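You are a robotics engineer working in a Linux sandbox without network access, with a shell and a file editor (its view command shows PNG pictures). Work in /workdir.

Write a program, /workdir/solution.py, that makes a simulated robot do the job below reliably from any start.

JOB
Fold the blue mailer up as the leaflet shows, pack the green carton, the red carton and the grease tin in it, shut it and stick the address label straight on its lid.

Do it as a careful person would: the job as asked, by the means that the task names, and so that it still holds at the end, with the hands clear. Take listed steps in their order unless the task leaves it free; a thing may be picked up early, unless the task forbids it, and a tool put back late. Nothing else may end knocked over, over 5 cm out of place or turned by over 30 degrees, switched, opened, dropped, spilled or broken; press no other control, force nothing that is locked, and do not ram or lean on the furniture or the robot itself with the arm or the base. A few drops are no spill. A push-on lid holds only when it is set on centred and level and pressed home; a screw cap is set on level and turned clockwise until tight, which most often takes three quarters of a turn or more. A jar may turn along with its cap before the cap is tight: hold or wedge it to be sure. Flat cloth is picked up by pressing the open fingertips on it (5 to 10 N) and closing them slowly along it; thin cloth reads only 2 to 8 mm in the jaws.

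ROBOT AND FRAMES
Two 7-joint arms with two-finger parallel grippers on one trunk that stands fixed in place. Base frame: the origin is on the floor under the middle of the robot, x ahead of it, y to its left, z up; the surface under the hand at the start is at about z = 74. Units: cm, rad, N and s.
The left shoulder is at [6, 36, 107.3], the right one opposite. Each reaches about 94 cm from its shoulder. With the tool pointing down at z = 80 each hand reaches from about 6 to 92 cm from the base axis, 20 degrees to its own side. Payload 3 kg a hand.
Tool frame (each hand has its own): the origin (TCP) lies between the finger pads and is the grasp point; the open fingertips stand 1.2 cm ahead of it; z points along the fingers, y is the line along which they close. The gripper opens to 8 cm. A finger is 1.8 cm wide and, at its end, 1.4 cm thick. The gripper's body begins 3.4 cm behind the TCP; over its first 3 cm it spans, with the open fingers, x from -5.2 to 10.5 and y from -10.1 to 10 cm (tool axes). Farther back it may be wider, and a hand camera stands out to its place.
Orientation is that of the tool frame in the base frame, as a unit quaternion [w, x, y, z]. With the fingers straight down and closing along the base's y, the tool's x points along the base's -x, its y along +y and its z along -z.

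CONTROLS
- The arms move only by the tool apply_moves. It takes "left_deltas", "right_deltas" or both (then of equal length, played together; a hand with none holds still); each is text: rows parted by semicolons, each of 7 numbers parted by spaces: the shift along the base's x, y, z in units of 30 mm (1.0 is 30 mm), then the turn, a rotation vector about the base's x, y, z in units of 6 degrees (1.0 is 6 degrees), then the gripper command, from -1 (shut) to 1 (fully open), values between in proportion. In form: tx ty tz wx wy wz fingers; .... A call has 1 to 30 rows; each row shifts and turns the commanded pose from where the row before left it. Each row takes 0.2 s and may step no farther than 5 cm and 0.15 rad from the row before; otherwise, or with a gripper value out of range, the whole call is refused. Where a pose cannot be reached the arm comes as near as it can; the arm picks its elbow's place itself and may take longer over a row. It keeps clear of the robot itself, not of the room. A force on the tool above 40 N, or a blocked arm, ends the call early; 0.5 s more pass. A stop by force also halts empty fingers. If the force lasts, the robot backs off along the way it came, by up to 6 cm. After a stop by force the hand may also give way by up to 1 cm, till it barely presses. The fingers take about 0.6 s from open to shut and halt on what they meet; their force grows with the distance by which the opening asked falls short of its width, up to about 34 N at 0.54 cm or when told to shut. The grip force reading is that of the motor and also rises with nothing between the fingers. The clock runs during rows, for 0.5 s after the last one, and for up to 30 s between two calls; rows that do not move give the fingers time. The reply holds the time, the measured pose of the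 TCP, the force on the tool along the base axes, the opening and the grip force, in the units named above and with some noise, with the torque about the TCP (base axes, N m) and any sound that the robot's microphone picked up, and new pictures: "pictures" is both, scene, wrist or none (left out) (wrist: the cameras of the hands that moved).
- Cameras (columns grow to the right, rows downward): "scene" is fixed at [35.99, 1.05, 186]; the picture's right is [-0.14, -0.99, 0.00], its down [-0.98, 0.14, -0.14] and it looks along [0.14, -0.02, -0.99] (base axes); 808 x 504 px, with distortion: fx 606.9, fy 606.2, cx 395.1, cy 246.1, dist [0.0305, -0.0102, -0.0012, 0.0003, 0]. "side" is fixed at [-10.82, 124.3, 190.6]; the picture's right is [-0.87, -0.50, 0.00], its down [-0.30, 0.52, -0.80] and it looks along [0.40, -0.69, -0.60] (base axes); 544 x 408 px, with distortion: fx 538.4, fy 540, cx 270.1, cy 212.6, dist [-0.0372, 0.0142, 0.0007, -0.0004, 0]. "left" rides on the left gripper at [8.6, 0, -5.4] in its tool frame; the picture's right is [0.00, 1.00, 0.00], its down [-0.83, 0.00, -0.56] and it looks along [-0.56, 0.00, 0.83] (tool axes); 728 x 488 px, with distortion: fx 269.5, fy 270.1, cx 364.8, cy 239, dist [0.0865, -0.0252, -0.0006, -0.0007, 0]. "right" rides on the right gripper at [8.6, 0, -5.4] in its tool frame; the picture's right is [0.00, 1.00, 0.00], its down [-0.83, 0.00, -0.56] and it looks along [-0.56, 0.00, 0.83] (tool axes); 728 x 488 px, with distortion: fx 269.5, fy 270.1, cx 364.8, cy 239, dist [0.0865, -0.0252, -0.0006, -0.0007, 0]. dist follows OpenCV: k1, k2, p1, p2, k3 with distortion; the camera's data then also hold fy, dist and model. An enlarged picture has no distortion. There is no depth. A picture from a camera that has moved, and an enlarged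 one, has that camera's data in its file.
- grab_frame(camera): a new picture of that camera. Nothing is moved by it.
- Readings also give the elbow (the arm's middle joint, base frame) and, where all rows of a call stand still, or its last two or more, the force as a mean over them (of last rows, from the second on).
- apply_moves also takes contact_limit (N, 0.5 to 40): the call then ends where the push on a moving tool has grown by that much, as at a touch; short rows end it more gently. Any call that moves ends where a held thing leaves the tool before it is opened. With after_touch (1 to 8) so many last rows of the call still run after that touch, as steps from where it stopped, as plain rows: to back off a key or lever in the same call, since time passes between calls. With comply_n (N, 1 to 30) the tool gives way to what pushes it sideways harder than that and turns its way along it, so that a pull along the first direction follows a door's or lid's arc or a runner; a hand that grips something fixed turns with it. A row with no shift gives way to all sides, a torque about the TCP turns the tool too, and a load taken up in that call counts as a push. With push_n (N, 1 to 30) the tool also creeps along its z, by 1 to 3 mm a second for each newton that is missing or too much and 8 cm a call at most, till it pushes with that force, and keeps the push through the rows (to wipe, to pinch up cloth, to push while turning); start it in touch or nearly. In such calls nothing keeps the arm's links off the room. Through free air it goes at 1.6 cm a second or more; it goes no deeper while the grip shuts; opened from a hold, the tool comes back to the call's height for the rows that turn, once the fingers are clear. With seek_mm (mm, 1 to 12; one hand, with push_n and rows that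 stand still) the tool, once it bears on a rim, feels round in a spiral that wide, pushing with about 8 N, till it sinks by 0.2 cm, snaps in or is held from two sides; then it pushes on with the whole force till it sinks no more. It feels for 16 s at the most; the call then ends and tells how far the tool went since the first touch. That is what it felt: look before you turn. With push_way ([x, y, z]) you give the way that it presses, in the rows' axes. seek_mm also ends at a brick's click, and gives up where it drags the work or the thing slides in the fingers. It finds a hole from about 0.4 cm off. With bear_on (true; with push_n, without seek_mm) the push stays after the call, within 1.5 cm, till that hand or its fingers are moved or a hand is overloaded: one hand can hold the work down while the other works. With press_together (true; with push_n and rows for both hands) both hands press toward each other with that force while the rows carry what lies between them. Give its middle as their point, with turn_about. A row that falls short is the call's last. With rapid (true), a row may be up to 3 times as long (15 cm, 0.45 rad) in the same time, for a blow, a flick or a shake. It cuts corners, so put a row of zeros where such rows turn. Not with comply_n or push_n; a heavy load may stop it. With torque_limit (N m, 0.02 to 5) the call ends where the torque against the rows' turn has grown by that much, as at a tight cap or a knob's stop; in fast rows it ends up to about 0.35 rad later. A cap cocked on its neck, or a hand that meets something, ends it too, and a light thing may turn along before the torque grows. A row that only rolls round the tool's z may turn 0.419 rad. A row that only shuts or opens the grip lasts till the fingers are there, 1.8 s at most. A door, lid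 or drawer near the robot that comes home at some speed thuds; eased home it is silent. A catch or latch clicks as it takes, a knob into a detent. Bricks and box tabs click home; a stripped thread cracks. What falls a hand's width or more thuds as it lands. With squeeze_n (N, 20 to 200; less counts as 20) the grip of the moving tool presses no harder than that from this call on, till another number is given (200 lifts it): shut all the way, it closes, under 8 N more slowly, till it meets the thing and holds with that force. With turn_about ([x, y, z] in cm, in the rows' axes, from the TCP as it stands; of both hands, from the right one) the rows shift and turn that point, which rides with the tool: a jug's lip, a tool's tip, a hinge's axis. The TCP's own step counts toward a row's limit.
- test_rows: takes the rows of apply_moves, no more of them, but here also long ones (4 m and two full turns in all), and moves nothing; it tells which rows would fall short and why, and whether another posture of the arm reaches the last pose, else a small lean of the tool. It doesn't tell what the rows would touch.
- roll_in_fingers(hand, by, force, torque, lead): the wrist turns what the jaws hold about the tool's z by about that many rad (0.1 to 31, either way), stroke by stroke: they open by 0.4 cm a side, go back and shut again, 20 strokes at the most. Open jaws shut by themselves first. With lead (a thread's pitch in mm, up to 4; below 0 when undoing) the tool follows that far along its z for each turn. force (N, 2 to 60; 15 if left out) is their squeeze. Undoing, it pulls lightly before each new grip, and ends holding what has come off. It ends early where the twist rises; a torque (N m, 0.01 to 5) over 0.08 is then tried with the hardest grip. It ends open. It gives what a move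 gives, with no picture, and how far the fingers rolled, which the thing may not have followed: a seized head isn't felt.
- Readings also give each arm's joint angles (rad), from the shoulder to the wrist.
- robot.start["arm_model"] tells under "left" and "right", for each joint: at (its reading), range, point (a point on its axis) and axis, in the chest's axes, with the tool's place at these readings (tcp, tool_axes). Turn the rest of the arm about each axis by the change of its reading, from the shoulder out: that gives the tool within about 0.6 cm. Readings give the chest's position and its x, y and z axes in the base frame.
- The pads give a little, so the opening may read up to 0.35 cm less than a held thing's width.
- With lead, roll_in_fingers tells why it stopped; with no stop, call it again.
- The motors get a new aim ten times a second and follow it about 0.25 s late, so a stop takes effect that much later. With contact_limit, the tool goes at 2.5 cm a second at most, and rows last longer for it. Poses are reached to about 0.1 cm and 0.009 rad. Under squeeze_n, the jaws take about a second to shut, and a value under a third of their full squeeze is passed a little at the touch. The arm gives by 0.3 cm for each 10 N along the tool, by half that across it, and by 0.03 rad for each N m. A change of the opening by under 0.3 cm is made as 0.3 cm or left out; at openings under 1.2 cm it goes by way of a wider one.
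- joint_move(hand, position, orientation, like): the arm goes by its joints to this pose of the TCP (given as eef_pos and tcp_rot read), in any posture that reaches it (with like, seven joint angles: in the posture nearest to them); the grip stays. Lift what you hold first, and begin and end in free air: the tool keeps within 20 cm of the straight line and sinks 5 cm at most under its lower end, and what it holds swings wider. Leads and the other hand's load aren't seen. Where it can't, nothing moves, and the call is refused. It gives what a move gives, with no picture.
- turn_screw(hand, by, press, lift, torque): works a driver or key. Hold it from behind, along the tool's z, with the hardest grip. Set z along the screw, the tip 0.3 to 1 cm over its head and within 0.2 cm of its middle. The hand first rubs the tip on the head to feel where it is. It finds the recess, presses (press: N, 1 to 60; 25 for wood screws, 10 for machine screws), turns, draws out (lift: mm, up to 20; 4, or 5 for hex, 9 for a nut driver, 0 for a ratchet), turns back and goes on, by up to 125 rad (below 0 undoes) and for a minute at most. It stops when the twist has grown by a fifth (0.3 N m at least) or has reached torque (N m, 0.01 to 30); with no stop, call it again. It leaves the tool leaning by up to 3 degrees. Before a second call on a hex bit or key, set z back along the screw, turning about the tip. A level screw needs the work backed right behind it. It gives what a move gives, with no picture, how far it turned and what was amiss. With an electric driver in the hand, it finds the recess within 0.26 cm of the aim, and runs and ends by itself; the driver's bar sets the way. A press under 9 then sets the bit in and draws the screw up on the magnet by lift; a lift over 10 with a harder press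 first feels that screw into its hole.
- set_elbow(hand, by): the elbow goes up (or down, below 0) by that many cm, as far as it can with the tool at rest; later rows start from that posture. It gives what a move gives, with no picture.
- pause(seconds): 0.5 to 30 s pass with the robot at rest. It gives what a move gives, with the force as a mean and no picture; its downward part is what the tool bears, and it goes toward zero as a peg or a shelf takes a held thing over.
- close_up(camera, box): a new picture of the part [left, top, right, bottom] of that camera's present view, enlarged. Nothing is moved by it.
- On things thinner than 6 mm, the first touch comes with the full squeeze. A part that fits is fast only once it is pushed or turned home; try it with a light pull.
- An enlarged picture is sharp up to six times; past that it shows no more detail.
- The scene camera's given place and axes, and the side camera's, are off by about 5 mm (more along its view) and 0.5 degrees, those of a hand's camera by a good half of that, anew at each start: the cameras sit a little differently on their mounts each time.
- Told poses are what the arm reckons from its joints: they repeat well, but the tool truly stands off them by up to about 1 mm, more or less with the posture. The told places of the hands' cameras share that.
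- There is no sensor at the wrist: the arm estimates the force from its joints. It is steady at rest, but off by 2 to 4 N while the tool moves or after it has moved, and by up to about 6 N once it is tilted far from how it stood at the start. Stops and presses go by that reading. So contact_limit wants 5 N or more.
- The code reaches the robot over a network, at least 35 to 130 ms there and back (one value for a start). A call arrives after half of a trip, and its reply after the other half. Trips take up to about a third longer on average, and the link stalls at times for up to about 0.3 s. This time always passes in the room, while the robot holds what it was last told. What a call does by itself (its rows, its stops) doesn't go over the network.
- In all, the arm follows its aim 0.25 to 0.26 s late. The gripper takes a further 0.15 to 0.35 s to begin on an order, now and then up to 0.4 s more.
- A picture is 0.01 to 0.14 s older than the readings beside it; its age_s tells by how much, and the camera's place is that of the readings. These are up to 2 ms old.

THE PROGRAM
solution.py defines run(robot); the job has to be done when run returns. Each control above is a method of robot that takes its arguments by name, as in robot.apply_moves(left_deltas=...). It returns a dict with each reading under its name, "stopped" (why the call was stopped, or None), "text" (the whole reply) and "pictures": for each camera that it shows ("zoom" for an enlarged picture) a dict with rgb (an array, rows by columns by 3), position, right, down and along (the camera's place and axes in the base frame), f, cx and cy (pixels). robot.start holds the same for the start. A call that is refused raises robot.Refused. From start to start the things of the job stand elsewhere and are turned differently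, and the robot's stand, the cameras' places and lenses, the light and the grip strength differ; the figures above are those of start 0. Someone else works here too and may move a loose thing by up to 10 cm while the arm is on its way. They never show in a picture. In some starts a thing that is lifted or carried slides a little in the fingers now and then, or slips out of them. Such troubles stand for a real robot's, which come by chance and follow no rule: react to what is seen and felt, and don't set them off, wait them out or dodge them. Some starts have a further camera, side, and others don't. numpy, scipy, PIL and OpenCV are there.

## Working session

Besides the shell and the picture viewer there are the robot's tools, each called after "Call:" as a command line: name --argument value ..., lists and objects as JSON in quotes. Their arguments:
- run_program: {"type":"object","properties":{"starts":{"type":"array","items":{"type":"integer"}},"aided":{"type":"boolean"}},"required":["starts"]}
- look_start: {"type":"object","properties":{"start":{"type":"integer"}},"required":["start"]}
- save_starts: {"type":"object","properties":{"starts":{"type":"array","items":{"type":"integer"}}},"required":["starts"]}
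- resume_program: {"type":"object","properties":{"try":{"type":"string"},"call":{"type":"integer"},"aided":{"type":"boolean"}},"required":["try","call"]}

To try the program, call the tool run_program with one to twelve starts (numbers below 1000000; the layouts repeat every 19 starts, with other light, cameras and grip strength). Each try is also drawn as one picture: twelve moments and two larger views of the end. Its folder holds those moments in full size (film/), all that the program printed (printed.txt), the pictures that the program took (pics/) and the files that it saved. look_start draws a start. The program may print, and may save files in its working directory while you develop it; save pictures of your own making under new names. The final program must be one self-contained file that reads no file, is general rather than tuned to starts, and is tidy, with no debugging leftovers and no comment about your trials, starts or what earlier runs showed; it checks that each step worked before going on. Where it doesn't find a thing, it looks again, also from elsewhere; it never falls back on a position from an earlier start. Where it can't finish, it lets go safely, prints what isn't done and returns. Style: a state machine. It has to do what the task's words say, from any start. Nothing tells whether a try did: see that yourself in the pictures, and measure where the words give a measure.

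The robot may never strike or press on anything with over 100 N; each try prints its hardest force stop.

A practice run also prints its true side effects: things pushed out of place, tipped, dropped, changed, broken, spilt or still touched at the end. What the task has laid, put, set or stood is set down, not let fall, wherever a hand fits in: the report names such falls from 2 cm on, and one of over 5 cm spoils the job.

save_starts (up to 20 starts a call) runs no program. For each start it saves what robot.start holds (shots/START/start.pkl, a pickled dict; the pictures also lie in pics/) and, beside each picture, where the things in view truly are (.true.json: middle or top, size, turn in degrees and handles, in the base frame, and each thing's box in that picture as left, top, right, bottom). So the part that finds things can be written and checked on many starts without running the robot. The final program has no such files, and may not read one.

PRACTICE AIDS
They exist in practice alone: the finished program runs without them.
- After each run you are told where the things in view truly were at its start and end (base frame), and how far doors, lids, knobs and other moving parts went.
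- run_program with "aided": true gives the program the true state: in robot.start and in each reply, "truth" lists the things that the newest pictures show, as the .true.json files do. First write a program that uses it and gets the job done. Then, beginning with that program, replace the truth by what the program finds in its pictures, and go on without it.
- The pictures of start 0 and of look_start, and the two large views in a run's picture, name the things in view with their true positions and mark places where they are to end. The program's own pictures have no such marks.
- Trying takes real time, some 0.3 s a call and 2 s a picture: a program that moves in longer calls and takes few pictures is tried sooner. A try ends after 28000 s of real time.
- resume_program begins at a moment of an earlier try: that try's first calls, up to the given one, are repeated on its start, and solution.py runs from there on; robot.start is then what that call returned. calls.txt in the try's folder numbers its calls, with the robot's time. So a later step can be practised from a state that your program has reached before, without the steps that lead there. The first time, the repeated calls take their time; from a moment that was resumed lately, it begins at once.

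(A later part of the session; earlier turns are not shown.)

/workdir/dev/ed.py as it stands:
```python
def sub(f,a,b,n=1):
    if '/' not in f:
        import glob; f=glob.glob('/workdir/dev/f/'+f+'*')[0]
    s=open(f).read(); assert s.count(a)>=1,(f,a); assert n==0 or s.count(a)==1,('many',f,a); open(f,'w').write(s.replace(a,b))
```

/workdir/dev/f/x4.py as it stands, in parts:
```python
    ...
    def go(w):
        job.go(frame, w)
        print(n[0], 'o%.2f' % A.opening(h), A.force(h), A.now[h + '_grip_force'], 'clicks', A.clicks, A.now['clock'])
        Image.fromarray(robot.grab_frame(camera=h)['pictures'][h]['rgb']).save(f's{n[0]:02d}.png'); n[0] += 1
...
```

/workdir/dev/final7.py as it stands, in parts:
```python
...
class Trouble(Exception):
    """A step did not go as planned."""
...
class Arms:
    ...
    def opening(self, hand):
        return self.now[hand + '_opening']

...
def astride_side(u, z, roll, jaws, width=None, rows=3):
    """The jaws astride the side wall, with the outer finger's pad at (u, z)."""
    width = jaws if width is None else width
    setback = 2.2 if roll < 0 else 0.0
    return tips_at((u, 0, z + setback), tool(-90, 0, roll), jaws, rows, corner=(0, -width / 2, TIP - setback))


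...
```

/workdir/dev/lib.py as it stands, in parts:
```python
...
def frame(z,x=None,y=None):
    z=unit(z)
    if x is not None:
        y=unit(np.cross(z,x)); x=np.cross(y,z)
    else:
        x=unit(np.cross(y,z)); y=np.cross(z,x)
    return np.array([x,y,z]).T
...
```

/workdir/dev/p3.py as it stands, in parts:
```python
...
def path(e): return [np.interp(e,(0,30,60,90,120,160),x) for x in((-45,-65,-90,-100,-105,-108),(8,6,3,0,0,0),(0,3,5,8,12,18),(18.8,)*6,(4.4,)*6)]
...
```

```bash
cd /workdir; sed -n 345,722p dev/f/60_job.py
```

```text
    def centre(self):
        self.tick_off('fold the mailer')
        return 'centre' if self.move_box(self.bench.place_for('packing', 1), 2.5) else 'pick'

    def move_box(self, goal, tolerance):
        """Carries the open box to the goal, if it is farther from it than that."""
        if self.mailer.offset_from(goal) < tolerance:
            return False
        self.expect('lid')
        frame, grip, leave = self.anchor(goal.side)
        self.carry(frame, grip, goal, 1.5)
        self.go(goal, aid=leave)
        self.stand_back()
        return True

    def next_good(self):
        return next((name for name in SLOTS if f'pack the {name}' in self.to_do), None)

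    def pick(self):
        """Finds the next of the goods and, unless it lies in the mailer, gets it ready to be taken up."""
        name = self.next_good()
        if not name:
            return 'wing'
        self.expect('lid')
        good = self.good = self.eyes.seek(GOODS[name], self.places[name])
        if good:
            self.places[name] = good.spot()
        inside = self.is_at_mailer(self.places[name])
        if not inside and self.move_box(self.bench.room_for(self.places[name]), 2.5):
            return 'pick'
        if good and good.stands() and self.topple(name, good, inside):
            return 'pick'
        if inside:
            self.tick_off(f'pack the {name}')
            return 'pick'
        if not good:
            raise Trouble(f'the {name} is not seen')
        return 'take_up'

    def topple(self, name, good, inside):
        """Lays down a carton that has fallen on its edge, by a fingertip on its top; tells if it did stand."""
        def on_top(thing):
            return tips_at((*thing.top[:2], TABLE + thing.height - 0.3), tool(180, 15 * inside), 0)

        self.arms.move({'left': [on_top(good).shifted(-4, 0, 14)]}, **FAST)
        good = self.eyes.find(GOODS[name], good.spot(), ['left'])
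        stood = bool(good and good.stands())
        if stood:
            way = rot_z(good.yaw)[:, 1]
            way *= np.sign(way @ (self.mailer.origin - good.top)) * (1 if inside else -1)
            self.arms.move({'left': [on_top(good).shifted(dz=7), on_top(good).shifted(dz=2.2)]})
            stood = self.arms.touch_down('left', on_top(good), 0.1, 5) > 0.01
            end = self.arms.aim['left'].shifted(*(0.55 * good.height * way), rows=10)
            self.arms.move({'left': [end, end.shifted(dz=3), end.shifted(-4, 0, 14)]})
        self.stand_back()
        return stood

    def take_up(self):
        """Grips the thing that was found across its width, and lifts it."""
        name = self.next_good()
        pose = self.hover_over(name, self.good)
        self.arms.move({'left': [pose.shifted(dz=6), pose.shifted(dz=3.5)]})
        if self.arms.touch_down('left', pose, 0.4, 10) > 0.5:               # it may lie on another one
            pose = pose.shifted(dz=GOOD_HEIGHT)
        self.arms.move({'left': [pose, pose.using(4.3, 5)]})
        self.arms.confirm_hold('left', name, 4.55, 5.3)
        self.arms.move({'left': [pose.shifted(dz=2, jaws=4.3, rows=3), pose.shifted(dz=9, jaws=4.3)]})
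        return 'place'

    def hover_over(self, name, good):
        """Comes down over the thing till it is twice seen in the same place, and gives the pose to grip it in."""
        slot, yaw = SLOTS[name], -20.0
        for height in (14, 6, 6, 6, 6, None):
            top = vec(*good.top[:2], self.bench.height_at(good.top) + GOOD_HEIGHT)
            if name == 'grease tin':                            # leaning away, the hand reaches nearer
                self.lean = np.interp(top[0], (27, 42), (18, 0))
                R = tool(0, self.lean)
            else:
                self.lean, yaw = 0.0, wrap(good.yaw, np.clip(yaw - 90, -130, -95), 180)
                R = rot_z(yaw) @ DOWN
            pose = tips_at(top - rise(slot.depth) + R[:, 0] * slot.off_centre, R, 6.2)
            if height is None:
                break
            if height == 6 and np.linalg.norm((pose.shifted(dz=6).p - self.arms.aim['left'].p)) < 0.6:
                return pose
            self.arms.move({'left': [pose.shifted(dz=height)]}, **FAST)
            good = self.eyes.find(GOODS[name], top, ['left']) or height > 6 and good    # glare may hide it from afar
            if not good or good.stands() or self.is_at_mailer(good.top):
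                break
            self.places[name] = good.top
        raise Trouble(f'the {name} does not stay in sight and in place')

    def make_room(self):
        """Draws a thing that could not be taken up away from the other goods, by a fingertip on its top."""
        def room_at(point):
            return min(point[0] - self.bench.edge + 5, *(np.linalg.norm((point - other)[:2]) for other in crowd))

        if 'left' in self.arms.held:
            return 'place'
        name = self.next_good()
        seen = {other: self.eyes.find(GOODS[other], self.places[name]) for other in SLOTS}
        good = seen.pop(name)
        crowd = [other.top for other in seen.values() if other] + [self.mailer.origin]
        if not good or self.is_at_mailer(good.top) or room_at(good.top) > 10:
            return 'pick'
        way = max((3 * rot_z(angle)[:, 0] for angle in range(0, 360, 20)), key=lambda way: room_at(good.top + way))
        lowest = tips_at((*good.top[:2], self.bench.height_at(good.top) + 0.6), tool(90), 0)
        self.arms.move({'left': [lowest.shifted(dz=14), lowest.shifted(dz=8.5)]}, **FAST)
        if self.arms.touch_down('left', lowest, 0.3, 5) > 0.01:
            self.arms.wipe('left', way, 7)
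        self.arms.move({'left': [self.arms.aim['left'].shifted(dz=12)]})
        self.stand_back()
        return 'pick'

    def place(self):
        """Lays the cartons side by side on the floor, and the tin on them."""
        if 'left' not in self.arms.held:
            return 'pick'
        name = self.arms.held['left'].name
        slot = SLOTS[name]
        low = tips_at((-slot.u, slot.v - slot.off_centre, 2.6 + 2.5 * sin(self.lean)), tool(-90, self.lean), 4.3)
        try:
            frame = self.approach(-1, [low.shifted(22 + slot.u, -7, 7.4), low.shifted(16 + slot.u, -1.5, 7.4),
                                       low.shifted(dz=7.4)])
            self.go(frame, [low.shifted(dz=7.4), low.shifted(dz=4.5)])
        finally:                                                # from here on it is sought under the hand
            self.places[name] = vec(*self.arms.tips('left')[:2], TABLE + 2.2)
        self.arms.touch_down('left', frame.place(low), 0.3, 10)
        self.go(frame, frame.take(self.arms.aim['left']).using(5.6, 4))
        self.go(frame, [low.shifted(dz=4.5, jaws=5.6, rows=4), low.shifted(dz=6.4, jaws=5.6),
                        low.shifted(0, -6, 11, jaws=5.6), low.shifted(20 + slot.u, -9, 14, jaws=5.6)])
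        self.stand_back()
        return 'pick'

    # -------- states: the lid

    def wing(self):
        """Folds a wing of the lid so far that it springs back to just inside the side wall."""
        side = next((side for side in (1, -1) if self.folds[END[side] + ' wing'] < 86), None)
        if not side:
            return 'crease_tuck'
        if self.move_box(self.bench.place_for('packing', 1), 6):
            return 'wing'
        name = END[side] + ' wing'
        self.expect('lid', **{name: 93.0})
        frame, _, leave = self.anchor(side)
        now = self.folds[name] - 8 * (self.folds[name] > 20)
        start, last = on_wing(now, 3, gap=1), on_wing(80)
        self.go(frame, [start.shifted(7, 0, 8, rows=1), start.shifted(4, 0, 2, rows=1), start], step=4)
        self.go(frame, [on_wing(angle) for angle in (0, 10, 20, 30, 45, 60, 75, 90, 105, 120, 140, 150, 160)
                        if angle >= now - 5])
        self.arms.wait(8)
        self.go(frame, [on_wing(135), on_wing(110), last, last.shifted(4, -2, 8, R=tool(-90))])
        self.go(frame, aid=leave)
        self.stand_back()
        return 'wing'

    def crease_tuck(self):
        """Starts the tuck flap's crease in the jaws, so that the flap leans forward."""
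        self.expect('lid', 'tuck')
        frame, _, leave = self.anchor(-1)
        now = self.folds['tuck'] * (self.folds['tuck'] > 10)
        self.go(frame, [tips_at((16, 3, 29), tool(-30), 4), tuck_pinch(now, 4, 1, off=5), tuck_pinch(now, 4, 3),
                        tuck_pinch(now, 0, 5)])
        self.hold_card(frame.work, 'tuck flap')
        self.go(frame, [tuck_pinch(angle) for angle in (8, 16, 24, 32, 40, 50) if angle > min(now, 45)])
        self.expect('lid', tuck=25.0)
        self.arms.wait(3)
        self.go(frame, [tuck_pinch(40), tuck_pinch(28), tuck_pinch(25, 4, 4), tuck_pinch(25, 4, 2, off=4)])
        self.go(frame, aid=leave)
        self.stand_back()
        return 'shut'

    def shut(self):
        """Folds the tuck flap down against the lid and, holding both so, swings the lid shut."""
        lid, tuck = self.folds['lid'], self.folds['tuck']
        if lid > 82:
            self.folds.update(SHUT)
            self.tick_off('shut the lid')
            return 'take_label'
        self.expect(**SHUT)
        astride = lid < 62
        if lid < 18:
            self.fold_tuck()
        elif astride:
            self.take_ridge(lid, tuck)
        else:
            self.approach(-1, on_lid(lid, 6.5).shifted(dz=6))
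        for legs in SWING:
            legs = [leg for leg in legs if leg[0] > self.folds['lid'] + 2]
            if legs and astride:
                self.look()
                self.go(self.mailer.facing(-1), [astride_ridge(*leg) for leg in legs])
                self.folds.update(lid=legs[-1][0] - 6.0, tuck=legs[-1][1] + 4.0)
        self.look()
        frame, start = self.mailer.facing(-1), self.folds['lid'] + 7
        self.go(frame, [on_lid(start, 5.5), on_lid(start + 1, 6.5)])
        self.folds.update(lid=start - 6, tuck=178 - start)
        self.look()
        frame = self.mailer.facing(-1)
        self.go(frame, [on_lid(lid, 6.5) for lid in (80, 85, 91, 97) if lid > start])
        self.arms.wait(12)
        self.go(frame, [on_lid(91, 6.5), on_lid(84, 6.5), on_lid(84, 6.5).shifted(dz=8)])
        self.stand_back()
        return 'shut'

    def fold_tuck(self):
        """One finger bears the tuck flap down while the other backs the upright lid."""
        frame = self.approach(-1, [on_tuck_edge(25, 1, above=9).shifted(du=10), on_tuck_edge(25, 1, above=5)])
        self.go(frame, [on_tuck_edge(25, 2, above=1), on_tuck_edge(25, 3, above=0.2)]
                + [on_tuck_edge(tuck) for tuck in (30, 38, 46, 58, 70)])
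        self.folds['tuck'] = 70.0
        self.look('tuck')
        if self.folds['tuck'] < 45:
            raise Trouble('the tuck flap has slipped off the finger')
        self.go(self.mailer.facing(-1), [on_tuck_edge(82)] + [
            astride_ridge(6, tuck, 0, *grip) for tuck, *grip in ((100, 0.8, 0.88), (110, 0.5, 0.96), (118, 0.1, 1))])
        self.folds.update(lid=3.0, tuck=118.0)

    def take_ridge(self, lid, tuck):
        """Gets astride the tuck crease of a lid that has sprung half open."""
        tilt = 10.0
        first = astride_ridge(lid, tuck, tilt, 0.4, 0.7)
        frame = self.approach(-1, first.shifted(dz=7, jaws=8))
        self.go(frame, [first.shifted(dz=2, jaws=8), first]
                + [astride_ridge(lid + 3, tuck + (116 - tuck) * share, tilt, 0, 0.7 + 0.3 * share)
                   for share in (0.2, 0.4, 0.6, 0.8, 1)])
        self.folds['tuck'] = 116.0

    # -------- states: the label

    def take_label(self):
        """Bends up the end of the label that stands out from its feeder, pinches it and peels the label off."""
        def pinch(v, z, jaws, rows):
            return label_pinch(0, v, z, 58, self.lean, jaws, rows)

        self.expect()
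        if self.visits['take_label'] > 1 and self.label_clings():
            return 'stick_label'
        label = self.eyes.seek(LABEL, self.bench.label.top)
        if label and self.is_at_mailer(label.top):
            return 'smooth_label'
        if not label or abs(label.top[2] - TABLE - FEEDER_TOP) > 1:
            raise Trouble('the label is not seen on its feeder')
        # Close to the shoulder the hand has to come in from the side; after a failure it takes the other way.
        self.lean = 35.0 * ((label.top[0] < 43.5) == self.visits['take_label'] % 2)
        self.go(label_frame(label), tips_at((0, 4, 17), tool(0, -35), 3), **FAST)
        feeder = self.follow_label(label)
        self.go(feeder, [label_pinch(0, 1, 16, 58, self.lean or -35, 3, 1), pinch(-4.6, 11, 4.5, 1)], **FAST)
        self.follow_label(label)
        under = [pinch(-4.8, 8, 5.2, 2), pinch(-4.5, 5.3, 5.2, 2), pinch(-2.55, 5.3, 5.2, 4), pinch(-2.55, 6.5, 5.2, 4)]
        lift = [pinch(-2.55 + 0.4 * t ** 2, 6.5 + 1.6 * t, 5.2 - 3.7 * t, 2) for t in np.arange(1, 7) / 6]
        self.go(feeder, under + lift)
        with suppress(Blocked):                                 # the opening tells whether the pinch has worked
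            self.go(feeder, lift[-1].using(0, 5))
        self.arms.confirm_hold('right', 'label', *LABEL_IN_JAWS)
        self.go(feeder, [pinch(-1.4, 11, 0, 6), pinch(2, 16, 0, 8)])
        return 'stick_label'

    def label_clings(self):
        """Shuts the jaws, and so takes hold of the label again if it is glued to a finger."""
        self.arms.move({'right': [self.arms.aim['right'].using(0, 8)]})
        with suppress(Trouble):
            self.arms.confirm_hold('right', 'label', *LABEL_IN_JAWS)
        return 'right' in self.arms.held

    def follow_label(self, before):
        """The label's frame, if it is still where it was."""
        label = self.eyes.find(LABEL, before.top, ['right'])
        if not label or label_frame(label).offset_from(label_frame(before), 4) > 1.2:
            raise Trouble('the label is not where it was')
        return label_frame(label)

    def stick_label(self):
        """Lays the label's free end on the lid, pins it there and lets go of the other end."""
        if 'right' not in self.arms.held:
            return 'take_label'
        held, pitch = Pinched(self.lean, 0.0, 0.0, 5.0), 35 + 0.43 * self.lean
        shown = label_pinch(LABEL_U, -4, 13.5, pitch, held.lean, 0)
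        pin = tips_at((LABEL_U, 3, RIM), tool(105, 25 + 0.29 * held.lean), 2.4, corner=(0.85, 0, TIP))
        frame = self.approach(1, [label_pinch(LABEL_U, -4, 18, 58, held.lean, 0, 1), shown])
        self.go(frame, aid=tips_at((-12, 8, 22), tool(135), 2.4))
        held = self.watch_label(frame, held)
        lay, leave = label_laid(held, pitch)
        self.go(frame, aid=pin.shifted(0, 2, 3))
        frame = self.approach(1, lay[0].shifted(dz=1.3))
        self.go(frame, lay[:2])
        del self.arms.held['right']                             # from here on the glue holds it
        self.go(frame, lay[2:])
        self.go(frame, aid=[pin.shifted(dz=1, rows=3), pin.shifted(dz=0.2, rows=3), pin.shifted(dz=-0.35, rows=6)])
        self.go(frame, leave)
        self.go(frame, [leave[-1].shifted(0, -3, 5), tips_at((16, -6, 22), tool(0), 1.5)],
                [pin.shifted(dz=1, rows=3), pin.shifted(dz=7)])
        self.stand_back()
        return 'smooth_label'

    def watch_label(self, frame, planned):
        """How the label lies in the right hand, seen from the left one; as it was pinched if it cannot be made out."""
        for v, z, lean in ((5, 14, 27), (6, 16, 20)):
            self.go(frame, aid=tips_at((LABEL_U, v, z), tool(105, lean), 2.4))
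            held = self.eyes.find_held_label('right', 'left', planned)
            if held:
                return held
        return planned

    def smooth_label(self):
        """Dabs the label down along its length, and presses the lid home beside it."""
        label = self.label_on_lid()
        dabs = [tips_at((-label.x, label.y + v, RIM), tool(-90), 2.2) for v in (3, 0, -3)]
        frame = self.approach(-1, dabs[0].shifted(dz=7))
        self.go(frame, [dab.shifted(dz=dz, rows=rows) for dab in dabs
                        for dz, rows in ((2, 2), (0.35, 3), (-0.25, 4), (0.35, 3), (2, 2))])
        touch = tips_at((-label.x, -4.1, RIM), tool(-90), 8)
        frame = self.approach(-1, touch.shifted(dz=9))
        self.go(frame, [touch.shifted(dz=4), touch.shifted(dz=0.4, rows=6), touch.shifted(dz=-1.0, rows=5)])
        self.arms.wait(5)
        self.go(frame, [touch.shifted(dz=0.4, rows=4), touch.shifted(dz=9)])
        self.stand_back()
        return 'inspect'

    def label_on_lid(self):
        """The label's place, turn and height in the mailer's frame."""
        label = self.eyes.seek(LABEL, self.mailer.to_base((LABEL_U, 0, RIM)))
        if not label or not self.is_at_mailer(label.top):
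            raise Trouble('the label is not seen on the lid')
        return Stuck(*self.mailer.from_base(label.top), wrap(label.yaw - self.mailer.yaw, -90, 180))

    def inspect(self):
        label = self.label_on_lid()
        if label.z > RIM + 0.35:                                # the lid or the label still stands up
            return 'smooth_label'
        if abs(label.turn) < 6 and abs(label.x) < 5.8 and abs(label.y) < 1.6:
            self.tick_off('stick the label')
        return 'done'

    # -------- states: when something goes wrong

    def recover(self):
        """Takes the hands away, sees how things stand, and goes back to the step."""
        self.withdraw(keep=(*SLOTS, 'label'))
        if self.mailer:
            self.stand_back(in_doubt=True)
        return self.interrupted

    def withdraw(self, keep=()):
        """Sets down and lets go of all but the things to keep, and backs the hands out to their parks."""
        arms = self.arms
        arms.settle(HANDS)
        for hand, hold in list(arms.held.items()):
            if hold.name not in (*keep, 'tuck flap'):
                with suppress(Trouble):
                    depth = arms.tips(hand)[2] - TABLE - 0.5
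                    arms.touch_down(hand, arms.aim[hand].shifted(dz=-depth), max(depth / 30, 0.2))
        ways = {}
        for hand in HANDS:
            here = arms.aim[hand]
            if hand not in arms.held or arms.held[hand].name not in keep:
                here = here.using(min(arms.opening(hand) + 2, 8), 4)
            if self.mailer and arms.tips(hand)[2] < TABLE + 30:
                ways[hand] = way_out(here, self.mailer.facing(1 if hand == 'right' else -1))
        for leg in range(3):
            try:
                arms.move({hand: [way[leg]] for hand, way in ways.items()}, step=2)
            except Trouble:
                arms.settle(HANDS)
        arms.park()
        arms.settle(HANDS)


def run(robot):
    job = Job(robot)
    try:
        job.run()
    finally:
        if job.to_do:
            with suppress(Trouble):
                job.withdraw()
            print('Not done:', ', '.join(job.to_do))
```

```bash
cd /workdir; cat dev/t4.py; echo ------; cat dev/f/x4.py; echo ------; cat dev/f/x5.py; echo -----; cat dev/res.py; echo ----; cat dev/f/92_res.py; ls runs | tail -30
```

```text
# usage: t4.py variant du : trial of the sinking path from the moment after 'onward'
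import sys, subprocess
variant, du = sys.argv[1], float(sys.argv[2]); side = int(sys.argv[3]) if len(sys.argv) > 3 else 1
open('/workdir/dev/f/x4.py','w').write(f'''
def run(robot):
    from PIL import Image
    job = Job(robot); A = job.arms
    F0 = Frame(0, 0, -90, {side}); h = F0.work
    frame = frame_held(A.pose(h), F0.place(astride_side(11.6, 5.6, 15, 7)), F0)
    frame = Frame(*frame.facing({side}).to_base(({du}, 0, 0))[:2], frame.yaw, {side})
    A.aim[h] = A.aim[h].using(7)
    n = [0]
    def go(w):
        job.go(frame, w)
        print(n[0], 'o%.2f' % A.opening(h), A.force(h), A.now[h + '_grip_force'], 'clicks', A.clicks, A.now['clock'])
        Image.fromarray(robot.grab_frame(camera=h)['pictures'][h]['rgb']).save(f's{{n[0]:02d}}.png'); n[0] += 1
    S = astride_side
    V = {{
     'old': ([S(11, 5.5, 15, 6.2), S(10.5, 5.4, 15, 5.4), S(10.4, 4.5, 12, 5.4), S(10.3, 3.1, 0, 5.4, rows=4)],
             [S(10.1, 3.2, 0, j) for j in (4.6, 3.8, 3.0, 2.2)]),
     'a': ([S(11, 5.5, 15, 6.2), S(10.5, 5.4, 15, 5.4), S(10.4, 4.5, 12, 5.0), S(10.3, 3.8, 6, 4.4), S(10.2, 3.2, 0, 3.8)],
           [S(10.1, 3.2, 0, j) for j in (3.0, 2.2)]),
     'b': ([S(11, 5.5, 15, 6.2), S(10.5, 5.4, 15, 5.4), S(10.4, 4.5, 10, 5.0), S(10.2, 3.8, 2, 4.5), S(10.1, 3.3, -2, 3.8)],
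           [S(10.1, 3.2, 0, j) for j in (3.0, 2.2)]),
     'oldlag': ([S(11, 5.5, 15, 7, 6.2), S(10.5, 5.4, 15, 6.2, 5.4), S(10.4, 4.5, 12, 6.2, 5.4), S(10.3, 3.1, 0, 5.4, rows=4)],
             [S(10.1, 3.2, 0, j) for j in (4.6, 3.8, 3.0, 2.2)]),
     'astep': (S(11, 5.5, 15, 6.2), S(10.5, 5.4, 15, 5.4), S(10.4, 4.5, 12, 5.0), S(10.3, 3.8, 6, 4.4), S(10.2, 3.2, 0, 3.8),
           [S(10.1, 3.2, 0, j) for j in (3.0, 2.2)]),
     'alag': [[S(u, z, r, p, j), S(u, z, r, j, rows=1)] for u, z, r, j, p in ((11, 5.5, 15, 6.2, 7), (10.5, 5.4, 15, 5.4, 6.2),
            (10.4, 4.5, 12, 5.0, 5.4), (10.3, 3.8, 6, 4.4, 5), (10.2, 3.2, 0, 3.8, 4.4))] + [[S(10.1, 3.2, 0, j) for j in (3.0, 2.2)]],
    }}['{variant}']
    for w in V: go(w)
    go(S(10, 3.2, 0, 0, 1.6))
    for roll in (3, 5, 7, 9):
        go(S(10, 3.2, roll, 0, 1.0))
        if A.opening(h) < 1.0: break
    go([S(10, 3.2, -roll, 0, (0.92 + 2.2 * sin(roll)) / cos(roll)) for roll in (0, 5, 10, 15)])
''')
subprocess.run(['/workdir/dev/mk.sh','x4.py'])
------

def run(robot):
    from PIL import Image
    job = Job(robot); A = job.arms
    F0 = Frame(0, 0, -90, 1); h = F0.work
    frame = frame_held(A.pose(h), F0.place(astride_side(11.6, 5.6, 15, 7)), F0)
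    frame = Frame(*frame.facing(1).to_base((0.0, 0, 0))[:2], frame.yaw, 1)
    A.aim[h] = A.aim[h].using(7)
    n = [0]
    def go(w):
        job.go(frame, w)
        print(n[0], 'o%.2f' % A.opening(h), A.force(h), A.now[h + '_grip_force'], 'clicks', A.clicks, A.now['clock'])
        Image.fromarray(robot.grab_frame(camera=h)['pictures'][h]['rgb']).save(f's{n[0]:02d}.png'); n[0] += 1
    S = astride_side
    V = {
     'old': ([S(11, 5.5, 15, 6.2), S(10.5, 5.4, 15, 5.4), S(10.4, 4.5, 12, 5.4), S(10.3, 3.1, 0, 5.4, rows=4)],
             [S(10.1, 3.2, 0, j) for j in (4.6, 3.8, 3.0, 2.2)]),
     'a': ([S(11, 5.5, 15, 6.2), S(10.5, 5.4, 15, 5.4), S(10.4, 4.5, 12, 5.0), S(10.3, 3.8, 6, 4.4), S(10.2, 3.2, 0, 3.8)],
           [S(10.1, 3.2, 0, j) for j in (3.0, 2.2)]),
     'b': ([S(11, 5.5, 15, 6.2), S(10.5, 5.4, 15, 5.4), S(10.4, 4.5, 10, 5.0), S(10.2, 3.8, 2, 4.5), S(10.1, 3.3, -2, 3.8)],
           [S(10.1, 3.2, 0, j) for j in (3.0, 2.2)]),
     'oldlag': ([S(11, 5.5, 15, 7, 6.2), S(10.5, 5.4, 15, 6.2, 5.4), S(10.4, 4.5, 12, 6.2, 5.4), S(10.3, 3.1, 0, 5.4, rows=4)],
             [S(10.1, 3.2, 0, j) for j in (4.6, 3.8, 3.0, 2.2)]),
     'astep': (S(11, 5.5, 15, 6.2), S(10.5, 5.4, 15, 5.4), S(10.4, 4.5, 12, 5.0), S(10.3, 3.8, 6, 4.4), S(10.2, 3.2, 0, 3.8),
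           [S(10.1, 3.2, 0, j) for j in (3.0, 2.2)]),
     'alag': [[S(u, z, r, p, j), S(u, z, r, j, rows=1)] for u, z, r, j, p in ((11, 5.5, 15, 6.2, 7), (10.5, 5.4, 15, 5.4, 6.2),
            (10.4, 4.5, 12, 5.0, 5.4), (10.3, 3.8, 6, 4.4, 5), (10.2, 3.2, 0, 3.8, 4.4))] + [[S(10.1, 3.2, 0, j) for j in (3.0, 2.2)]],
    }['alag']
    for w in V: go(w)
    go(S(10, 3.2, 0, 0, 1.6))
    for roll in (3, 5, 7, 9):
        go(S(10, 3.2, roll, 0, 1.0))
        if A.opening(h) < 1.0: break
    go([S(10, 3.2, -roll, 0, (0.92 + 2.2 * sin(roll)) / cos(roll)) for roll in (0, 5, 10, 15)])
------

def run(robot):
    from PIL import Image
    print(robot.start['text'][:1800])
    for c in ('scene','side','left','right'):
        try: Image.fromarray(robot.grab_frame(camera=c)['pictures'][c]['rgb']).save(f'at_{c}.png')
        except Exception as e: print(e)
-----
# usage: res.py RUN CALL [custom.py] [STOP=state] : builds a dev solution that resumes the job
import sys, json, subprocess, re
run, call = sys.argv[1], int(sys.argv[2])
custom = next((a for a in sys.argv[3:] if a.endswith('.py')), None)
stop = next((a[5:] for a in sys.argv[3:] if a.startswith('STOP=')), None)
first = next((a[6:] for a in sys.argv[3:] if a.startswith('STATE=')), None)
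L = open(f'/workdir/{run}/log.txt').read().split('\n')
cal = next(l for l in L if l.startswith('CAL'))[4:]
i = cal.index('} [') + 1
st = [json.loads(l[6:]) for l in L if l.startswith('STATE')]
st = [s for s in st if s['call'] <= call][-1]
code = f'''
_CAMS, _B, _S = json.loads({cal[:i]!r}), json.loads({cal[i:]!r}), json.loads({json.dumps(st)!r})
STOP = {stop!r}
def _survey(self):
    e = self.eyes
    for n, c in _CAMS.items(): e.cameras[n].cast, e.cameras[n].mount = c[0], vec(*c[1:])
    e.overhead = e.view('scene'); e.table = grid(_B[0] - 4, _B[1], -62, 66, 0, 0.25)
    self.bench = Bench(_B[0], _B[1], Frame(*_B[2]), Thing(vec(*_B[3]), _B[4]))
    self.mailer = Frame(*_S['mailer'])
    for k in 'folds hoped to_do side squeezes lean interrupted'.split(): setattr(self, k, _S[k])
    self.arms.clicks = _S.get('clicks', 0)
    self.places = {{k: vec(*v) for k, v in _S['places'].items()}}
    self.arms.held = {{k: Hold(*v) for k, v in _S['held'].items()}}
    for h in HANDS:
        if self.arms.opening(h) < .4: self.arms.aim[h] = self.arms.aim[h].using(0)
        elif h in self.arms.held: self.arms.aim[h] = self.arms.aim[h].using(4.3)
    log('CAL', json.dumps(_CAMS), json.dumps(_B))
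    if 'custom' in globals():
        r = custom(self)
        if not r: raise Halt
        return r
    return {first or st['state']!r}
Job.survey = _survey
_init = Arms.__init__
def _i(self, robot):
    robot.start.update(robot.pause(seconds=0.5)); _init(self, robot)
Arms.__init__ = _i
def snap(job, name, cams=('scene', 'left', 'right'), r=16):
    from PIL import Image
    for c in cams:
        v = job.eyes.close_view(job.mailer.to_base((0, 0, 5)), r) if c == 'scene' else job.eyes.view(c) if c != 'side' else View(job.arms.call('grab_frame', camera='side')['pictures']['side'], Camera())
        Image.fromarray(v.rgb.astype('uint8')).save(f'{{name}}_{{c}}.png')
'''
if custom: code += open(custom).read()
open('/workdir/dev/f/92_res.py', 'w').write(code)
subprocess.run(['/workdir/dev/mk.sh', '90_dev.py', '91_truth.py', '92_res.py'])
print(st['state'], st['call'], st['mailer'])
----

_CAMS, _B, _S = json.loads('{"scene": [0.08905715942382814, -0.091, -0.248, 0.138, 0.04, -0.264, -0.579], "left": [0.054753494262695324, 0.02, 0.217, 0.211, 0.254, -0.463, -0.078], "right": [0.12454957962036134, -0.006, 0.121, -0.821, -0.011, -0.241, 0.35]}'), json.loads(' [34.999999999999915, 89.0, [49.5, 43.0, 148.0], [59.17290077114946, -29.04103008792599, 81.64667139030868], -99.85638403928523]'), json.loads('{"state": "back_wall", "call": 50, "mailer": [50.54, 2.44, -89.93], "folds": {"floor": 0.0, "front": 86.63775707315605, "back": 0.20442030470753908, "lid": 0.0, "tuck": 0.0, "right outer": 0.0, "right top": 0.0, "right inner": 0.0, "right front ear": -11.298655611034933, "right back ear": 0.0, "right wing": 0.0, "left outer": 0.0, "left top": 0.0, "left inner": 0.0, "left front ear": -11.830248611971333, "left back ear": 0.0, "left wing": 0.0}, "hoped": {"floor": 0.0, "back": 0.0, "front":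 87.05714588668457}, "to_do": ["fold the mailer", "pack the green carton", "pack the red carton", "pack the grease tin", "shut the lid", "stick the label"], "side": -1, "clicks": 0, "squeezes": 0, "lean": 0.0, "interrupted": null, "held": {}, "places": {"green carton": [49.5, 43.0, 76.4], "red carton": [49.5, 43.0, 76.4], "grease tin": [49.5, 43.0, 76.4]}}')
STOP = 'side_wall'
def _survey(self):
    e = self.eyes
    for n, c in _CAMS.items(): e.cameras[n].cast, e.cameras[n].mount = c[0], vec(*c[1:])
    e.overhead = e.view('scene'); e.table = grid(_B[0] - 4, _B[1], -62, 66, 0, 0.25)
    self.bench = Bench(_B[0], _B[1], Frame(*_B[2]), Thing(vec(*_B[3]), _B[4]))
    self.mailer = Frame(*_S['mailer'])
    for k in 'folds hoped to_do side squeezes lean interrupted'.split(): setattr(self, k, _S[k])
    self.arms.clicks = _S.get('clicks', 0)
    self.places = {k: vec(*v) for k, v in _S['places'].items()}
    self.arms.held = {k: Hold(*v) for k, v in _S['held'].items()}
    for h in HANDS:
        if self.arms.opening(h) < .4: self.arms.aim[h] = self.arms.aim[h].using(0)
        elif h in self.arms.held: self.arms.aim[h] = self.arms.aim[h].using(4.3)
    log('CAL', json.dumps(_CAMS), json.dumps(_B))
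    if 'custom' in globals():
        r = custom(self)
        if not r: raise Halt
        return r
    return 'back_wall'
Job.survey = _survey
_init = Arms.__init__
def _i(self, robot):
    robot.start.update(robot.pause(seconds=0.5)); _init(self, robot)
Arms.__init__ = _i
def snap(job, name, cams=('scene', 'left', 'right'), r=16):
    from PIL import Image
    for c in cams:
        v = job.eyes.close_view(job.mailer.to_base((0, 0, 5)), r) if c == 'scene' else job.eyes.view(c) if c != 'side' else View(job.arms.call('grab_frame', camera='side')['pictures']['side'], Camera())
        Image.fromarray(v.rgb.astype('uint8')).save(f'{name}_{c}.png')
159_start124
159_start125
159_start126
159_start127
159_start128
159_start129
159_start130
159_start131
159_start132
160_start133
160_start134
160_start135
160_start136
160_start137
160_start138
160_start139
160_start140
160_start141
160_start142
160_start143
160_start144
161_start142
162_start142
163_start142
164_start142
165_start142
166_start142
167_start142
168_start142
169_start142
```

```bash
cd /workdir; ls runs/160_start142; sed -n 140,162p runs/160_start142/calls.txt | cut -c1-220; cat runs/160_start142/printed.txt | head -30
```

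```text
calls.txt
film
film.png
pics
printed.txt
solution.py
140 342.2 s close_up
141 342.2 s grab_frame
142 342.3 s grab_frame
143 345.5 s apply_moves
144 348.1 s apply_moves
145 351.1 s apply_moves
146 356.9 s apply_moves
147 358.5 s apply_moves
148 361.1 s apply_moves
149 363.1 s apply_moves
150 367.8 s apply_moves
151 370.9 s apply_moves
152 372.1 s apply_moves
153 373.3 s apply_moves
154 374.5 s apply_moves
155 375.7 s apply_moves
156 376.9 s apply_moves
157 379.9 s apply_moves
158 381.0 s apply_moves
159 384.2 s apply_moves
160 386.8 s apply_moves
161 389.5 s joint_move
162 389.5 s close_up
side_wall: the mailer is not seen clearly
recover: the mailer is not seen clearly
recover: the mailer is not seen clearly
recover: the mailer is not seen clearly
recover: the mailer is not seen clearly
recover: the mailer is not seen clearly
recover: the mailer is not seen clearly
recover: the mailer is not seen clearly
recover: the mailer is not seen clearly
recover: the mailer is not seen clearly
recover: the mailer is not seen clearly
recover: the mailer is not seen clearly
recover: the mailer is not seen clearly
recover: the mailer is not seen clearly
recover: the mailer is not seen clearly
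recover: the mailer is not seen clearly
Not done: fold the mailer, pack the green carton, pack the red carton, pack the grease tin, shut the lid, stick the label
```

```bash
cd /workdir; for d in runs/16?_start142; do echo $d $(ls $d | tr '\n' ' '); done; cat dev/f/90_dev.py; cat dev/ed.py
```

```text
runs/160_start142 calls.txt film film.png pics printed.txt solution.py
runs/161_start142 calls.txt film film.png pics printed.txt s00_left.png s00_right.png s01_left.png s01_right.png s02_left.png s02_right.png s03_left.png s03_right.png s04_left.png s04_right.png s05_left.png s05_right.png s06_left.png s06_right.png s07_left.png s07_right.png s08_left.png s08_right.png s09_left.png s09_right.png s10_left.png s10_right.png s11_left.png s11_right.png s12_left.png s12_right.png s13_left.png s13_right.png s14_left.png s14_right.png s15_left.png s15_right.png s16_left.png s16_right.png s17_left.png s17_right.png s18_left.png s18_right.png s19_left.png s19_right.png solution.py
runs/162_start142 calls.txt film film.png pics printed.txt s00_right.png s01_right.png s02_right.png s03_right.png s04_right.png s05_right.png s06_right.png solution.py
runs/163_start142 at_left.png at_right.png at_scene.png at_side.png calls.txt film film.png pics printed.txt solution.py
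runs/164_start142 at_left.png at_right.png at_scene.png at_side.png calls.txt film film.png pics printed.txt solution.py
runs/165_start142 at_left.png at_right.png at_scene.png at_side.png calls.txt film film.png pics printed.txt solution.py
runs/166_start142 calls.txt film film.png pics printed.txt s00.png s01.png s02.png s03.png s04.png solution.py
runs/167_start142 calls.txt film film.png pics printed.txt s00.png s01.png s02.png s03.png s04.png solution.py
runs/168_start142 calls.txt film film.png pics printed.txt s00.png s01.png s02.png s03.png s04.png solution.py
runs/169_start142 calls.txt film film.png pics printed.txt s00.png s01.png s02.png s03.png s04.png s05.png s06.png s07.png s08.png solution.py


# ================= dev only
import sys, json, time, traceback
np.set_printoptions(precision=2, suppress=True, linewidth=200)
LOG = open('log.txt', 'w')
REC = open('looks.jsonl', 'w')
def log(*a):
    print(*a, file=LOG); LOG.flush()
def where():
    f = sys._getframe(); n = []
    while f:
        if f.f_code.co_name in Job.__dict__ and f.f_code.co_name not in ('go', 'run'): n.append('%s:%d' % (f.f_code.co_name, f.f_lineno))
        f = f.f_back
    return '<'.join(n)
TR = {}; ALL = {}; NC = [0]; PICS = []
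def absorb(r):
    for t in r.get('truth') or []: TR[t['name']] = t; ALL[t['name']] = t
_call = Arms.call
def call(self, control, **k):
    try: r = _call(self, control, **k)
    except Trouble as e:
        log('REFUSED', e); NC[0] += 1; raise
    NC[0] += 1
    if control in ('grab_frame', 'close_up'):
        absorb(r); PICS.append((NC[0], k['camera'], control == 'close_up')); return r
    hs = [h for h in HANDS if h + '_deltas' in k or k.get('hand') == h]
    ex = [l for l in r['text'].split('\n') if not l.startswith(('left_', 'right_', 'chest', 'clock', 'stopped', 'stops so far')) and 'joints allow' not in l and l.strip()]
    log('#%d t=%.0f %s' % (NC[0], r['clock'], where().split('<')[0] if control == 'apply_moves' else control),
        *['| %s e%.2f F%d,%d,%d o%.2f el%d,%d' % (h[0], np.linalg.norm(vec(*r[h + '_eef_pos']) - self.aim[h].p), *np.round(r[h + '_force']), r[h + '_opening'], *r[h + '_elbow'][:2]) for h in hs],
        (r['stopped'] or '')[:95], *[e[-110:] for e in ex])
    return r
Arms.call = call
ROWS = open('rows.jsonl', 'w')
_play = Arms.play
def play(self, rows, **k):
    for h, ps in rows.items():
        ROWS.write(json.dumps(dict(h=h, n=NC[0] + 1, w=where().replace('<run', ''), q=self.now[h + '_joint angles'], P=[[*p.p.round(2), *rotvec(p.R).round(2)] for p in ps])) + '\n')
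    ROWS.flush(); return _play(self, rows, **k)
Arms.play = play
_str = Arms.take_posture
def take_posture(self, hand, *a):
    j = vec(*self.now[hand + '_joint angles']); _str(self, hand, *a); log('   posture', hand, j, vec(*self.now[hand + '_joint angles']))
Arms.take_posture = take_posture
NAMES = {'front': 'front wall', 'back': 'back wall', 'lid': 'lid', 'tuck': 'tuck flap'}
for e in END.values():
    NAMES.update({e + ' outer': e + ' outer wall', e + ' top': e + ' wall top', e + ' inner': e + ' inner wall', e + ' front ear': e + ' front ear', e + ' back ear': e + ' back ear', e + ' wing': e + ' lid wing'})
SHORT = {n: ''.join(w[0].upper() if w in ('left', 'right', 'front', 'back') else w[0] if w != 'ear' else '' for w in n.split()) if n not in ('lid', 'tuck') else n for n in NAMES}
PIV = {'front': (0, -5.66), 'back': (0, 5.66), 'lid': (0, 12.59), 'tuck': (0, 23.53)}
for sg, e in END.items():
    PIV.update({e + ' outer': (9.83 * sg, 0), e + ' top': (16.73 * sg, 0), e + ' inner': (17.41 * sg, 0), e + ' front ear': (9.48 * sg, -9.19), e + ' back ear': (9.48 * sg, 9.19), e + ' wing': (8.7 * sg, 17.9)})
def true_state(folds):
    got = {n: TR['blue mailer ' + m]['now'] for n, m in NAMES.items() if 'blue mailer ' + m in TR}
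    full = dict(folds, **got); P = []; Q = []; W = []
    m = TR.get('blue mailer')
    if m: P.append((0, 0)); Q.append(m['centre'][:2]); W.append(1)
    for n in got:
        chain = []; p = PANELS[n].parent
        while p != 'floor': chain.append(p); p = PANELS[p].parent
        w = 1 if all(c in got for c in chain) else .15
        if n in ('tuck', 'left wing', 'right wing') and w < 1: continue
        P.append(on_panel(n, full, *PIV[n], .15)[:2]); Q.append(TR['blue mailer ' + NAMES[n]]['pivot'][:2]); W.append(w)
    if not P: return None, got
    P, Q, W = np.array(P, float), np.array(Q, float), np.array(W)[:, None]
    pm, qm = (P * W).sum(0) / W.sum(), (Q * W).sum(0) / W.sum(); a, c = (P - pm) * W, Q - qm
    s_, c_ = (a[:, 0] * c[:, 1] - a[:, 1] * c[:, 0]).sum(), (a * c).sum()
    if m: s_ += 30 * sin(m['yaw']); c_ += 30 * cos(m['yaw'])
    if 'lid' in got: ax = TR['blue mailer lid']['axis']; s_ += 60 * ax[1]; c_ += 60 * ax[0]
    yaw = np.degrees(np.arctan2(s_, c_)); o = qm - rot_z(yaw)[:2, :2] @ pm
    return Frame(o[0], o[1], yaw), got
def fr(F): return F and [round(float(v), 2) for v in (F.x, F.y, F.yaw)]
def record(kind, **k):
    REC.write(json.dumps(dict(kind=kind, where=where(), pics=list(PICS), truth=TR, **k)) + '\n'); REC.flush()
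def fresh(): TR.clear(); PICS.clear()
def show(got): return ' '.join('%s=%.0f' % (SHORT[n], v) for n, v in got.items() if abs(v) > .9)
EDGES={0:28.5,1:25.5,2:38,3:24,4:29.5,5:29,6:43.5,7:34,8:40,9:29,10:40,11:25.5,12:39.5,13:39.5,14:34.5,15:39,16:34,17:34.5,18:40}
CENTRES=[(46.0,2.7),(43.3,-1),(50.7,-6.4),(35.5,7.5),(41.6,-3.1),(46.9,9.5),(56.3,16.5),(51,11.7),(56.4,8.1),(46,3.1),(56.6,-2.1),(38,4.2),(55.1,-4.8),(52.3,-2),(51.8,-2.1),(58.1,-3),(47.3,5.5),(46.3,6.4),(51.8,-6.1)]
REAR=[50.5,51,54,55,51.5,49,53.5,50.5,52.5,50.5,50,50.5,53.5,54,53.5,50,55,55,53.5]
def tframe(n): t = ALL[n]; return Frame(*t['centre'][:2], t['yaw'])
def sub(f,a,b,n=1):
    if '/' not in f:
        import glob; f=glob.glob('/workdir/dev/f/'+f+'*')[0]
    s=open(f).read(); assert s.count(a)>=1,(f,a); assert n==0 or s.count(a)==1,('many',f,a); open(f,'w').write(s.replace(a,b))
```

```bash
cd /workdir/dev; cat > /tmp/e1.py <<'EOF'
import sys; sys.path.insert(0,'/workdir/dev')
from ed import sub
sub('60', '''        self.go(frame, [astride_side(11, 5.5, 15, 6.2), astride_side(10.5, 5.4, 15, 5.4),
                        astride_side(10.4, 4.5, 12, 5.4), astride_side(10.3, 3.1, 0, 5.4, rows=4)])
        self.go(frame, [astride_side(10.1, 3.2, 0, jaws) for jaws in (4.6, 3.8, 3.0, 2.2)])
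        self.go(frame, astride_side(10, 3.2, 0, 0, 1.6))
        for roll in (3, 5, 7, 9):
''', '''        for leg in SINK:                                        # call by call, so that the jaws keep up
            self.go(frame, astride_side(*leg))
        self.squeeze_side(frame)
        for roll in (3, 5, 7, 9):
''')
sub('60', '''    # -------- states: packing
''', '''    def squeeze_side(self, frame):
        """Shuts the jaws on the wall; lets go again if the inner wall props them open."""
        self.go(frame, astride_side(10, 3.2, 0, 0, 1.6))
        if self.arms.opening(frame.work) > 3.0:
            self.go(frame, [astride_side(10.5, 3.2, 0, 8, 5, rows=8), astride_side(11, 12, 0, 8, 5, rows=6)])
            raise Trouble('the side wall has jammed in the jaws')

    # -------- states: packing
''')
sub('60', '''SWING = (((7''', '''SINK = ((11, 5.5, 15, 6.2), (10.5, 5.4, 15, 5.4), (10.4, 4.5, 12, 5.0), (10.3, 3.8, 6, 4.4),    # u, z, roll, opening
        (10.2, 3.2, 0, 3.8), (10.1, 3.2, 0, 3.0), (10.1, 3.2, 0, 2.2))
SWING = (((7''')
EOF
python3 /tmp/e1.py; ./mk.sh 90_dev.py 91_truth.py; awk 'length>120' f/[0-6]*.py
```

```text
(no output)
```

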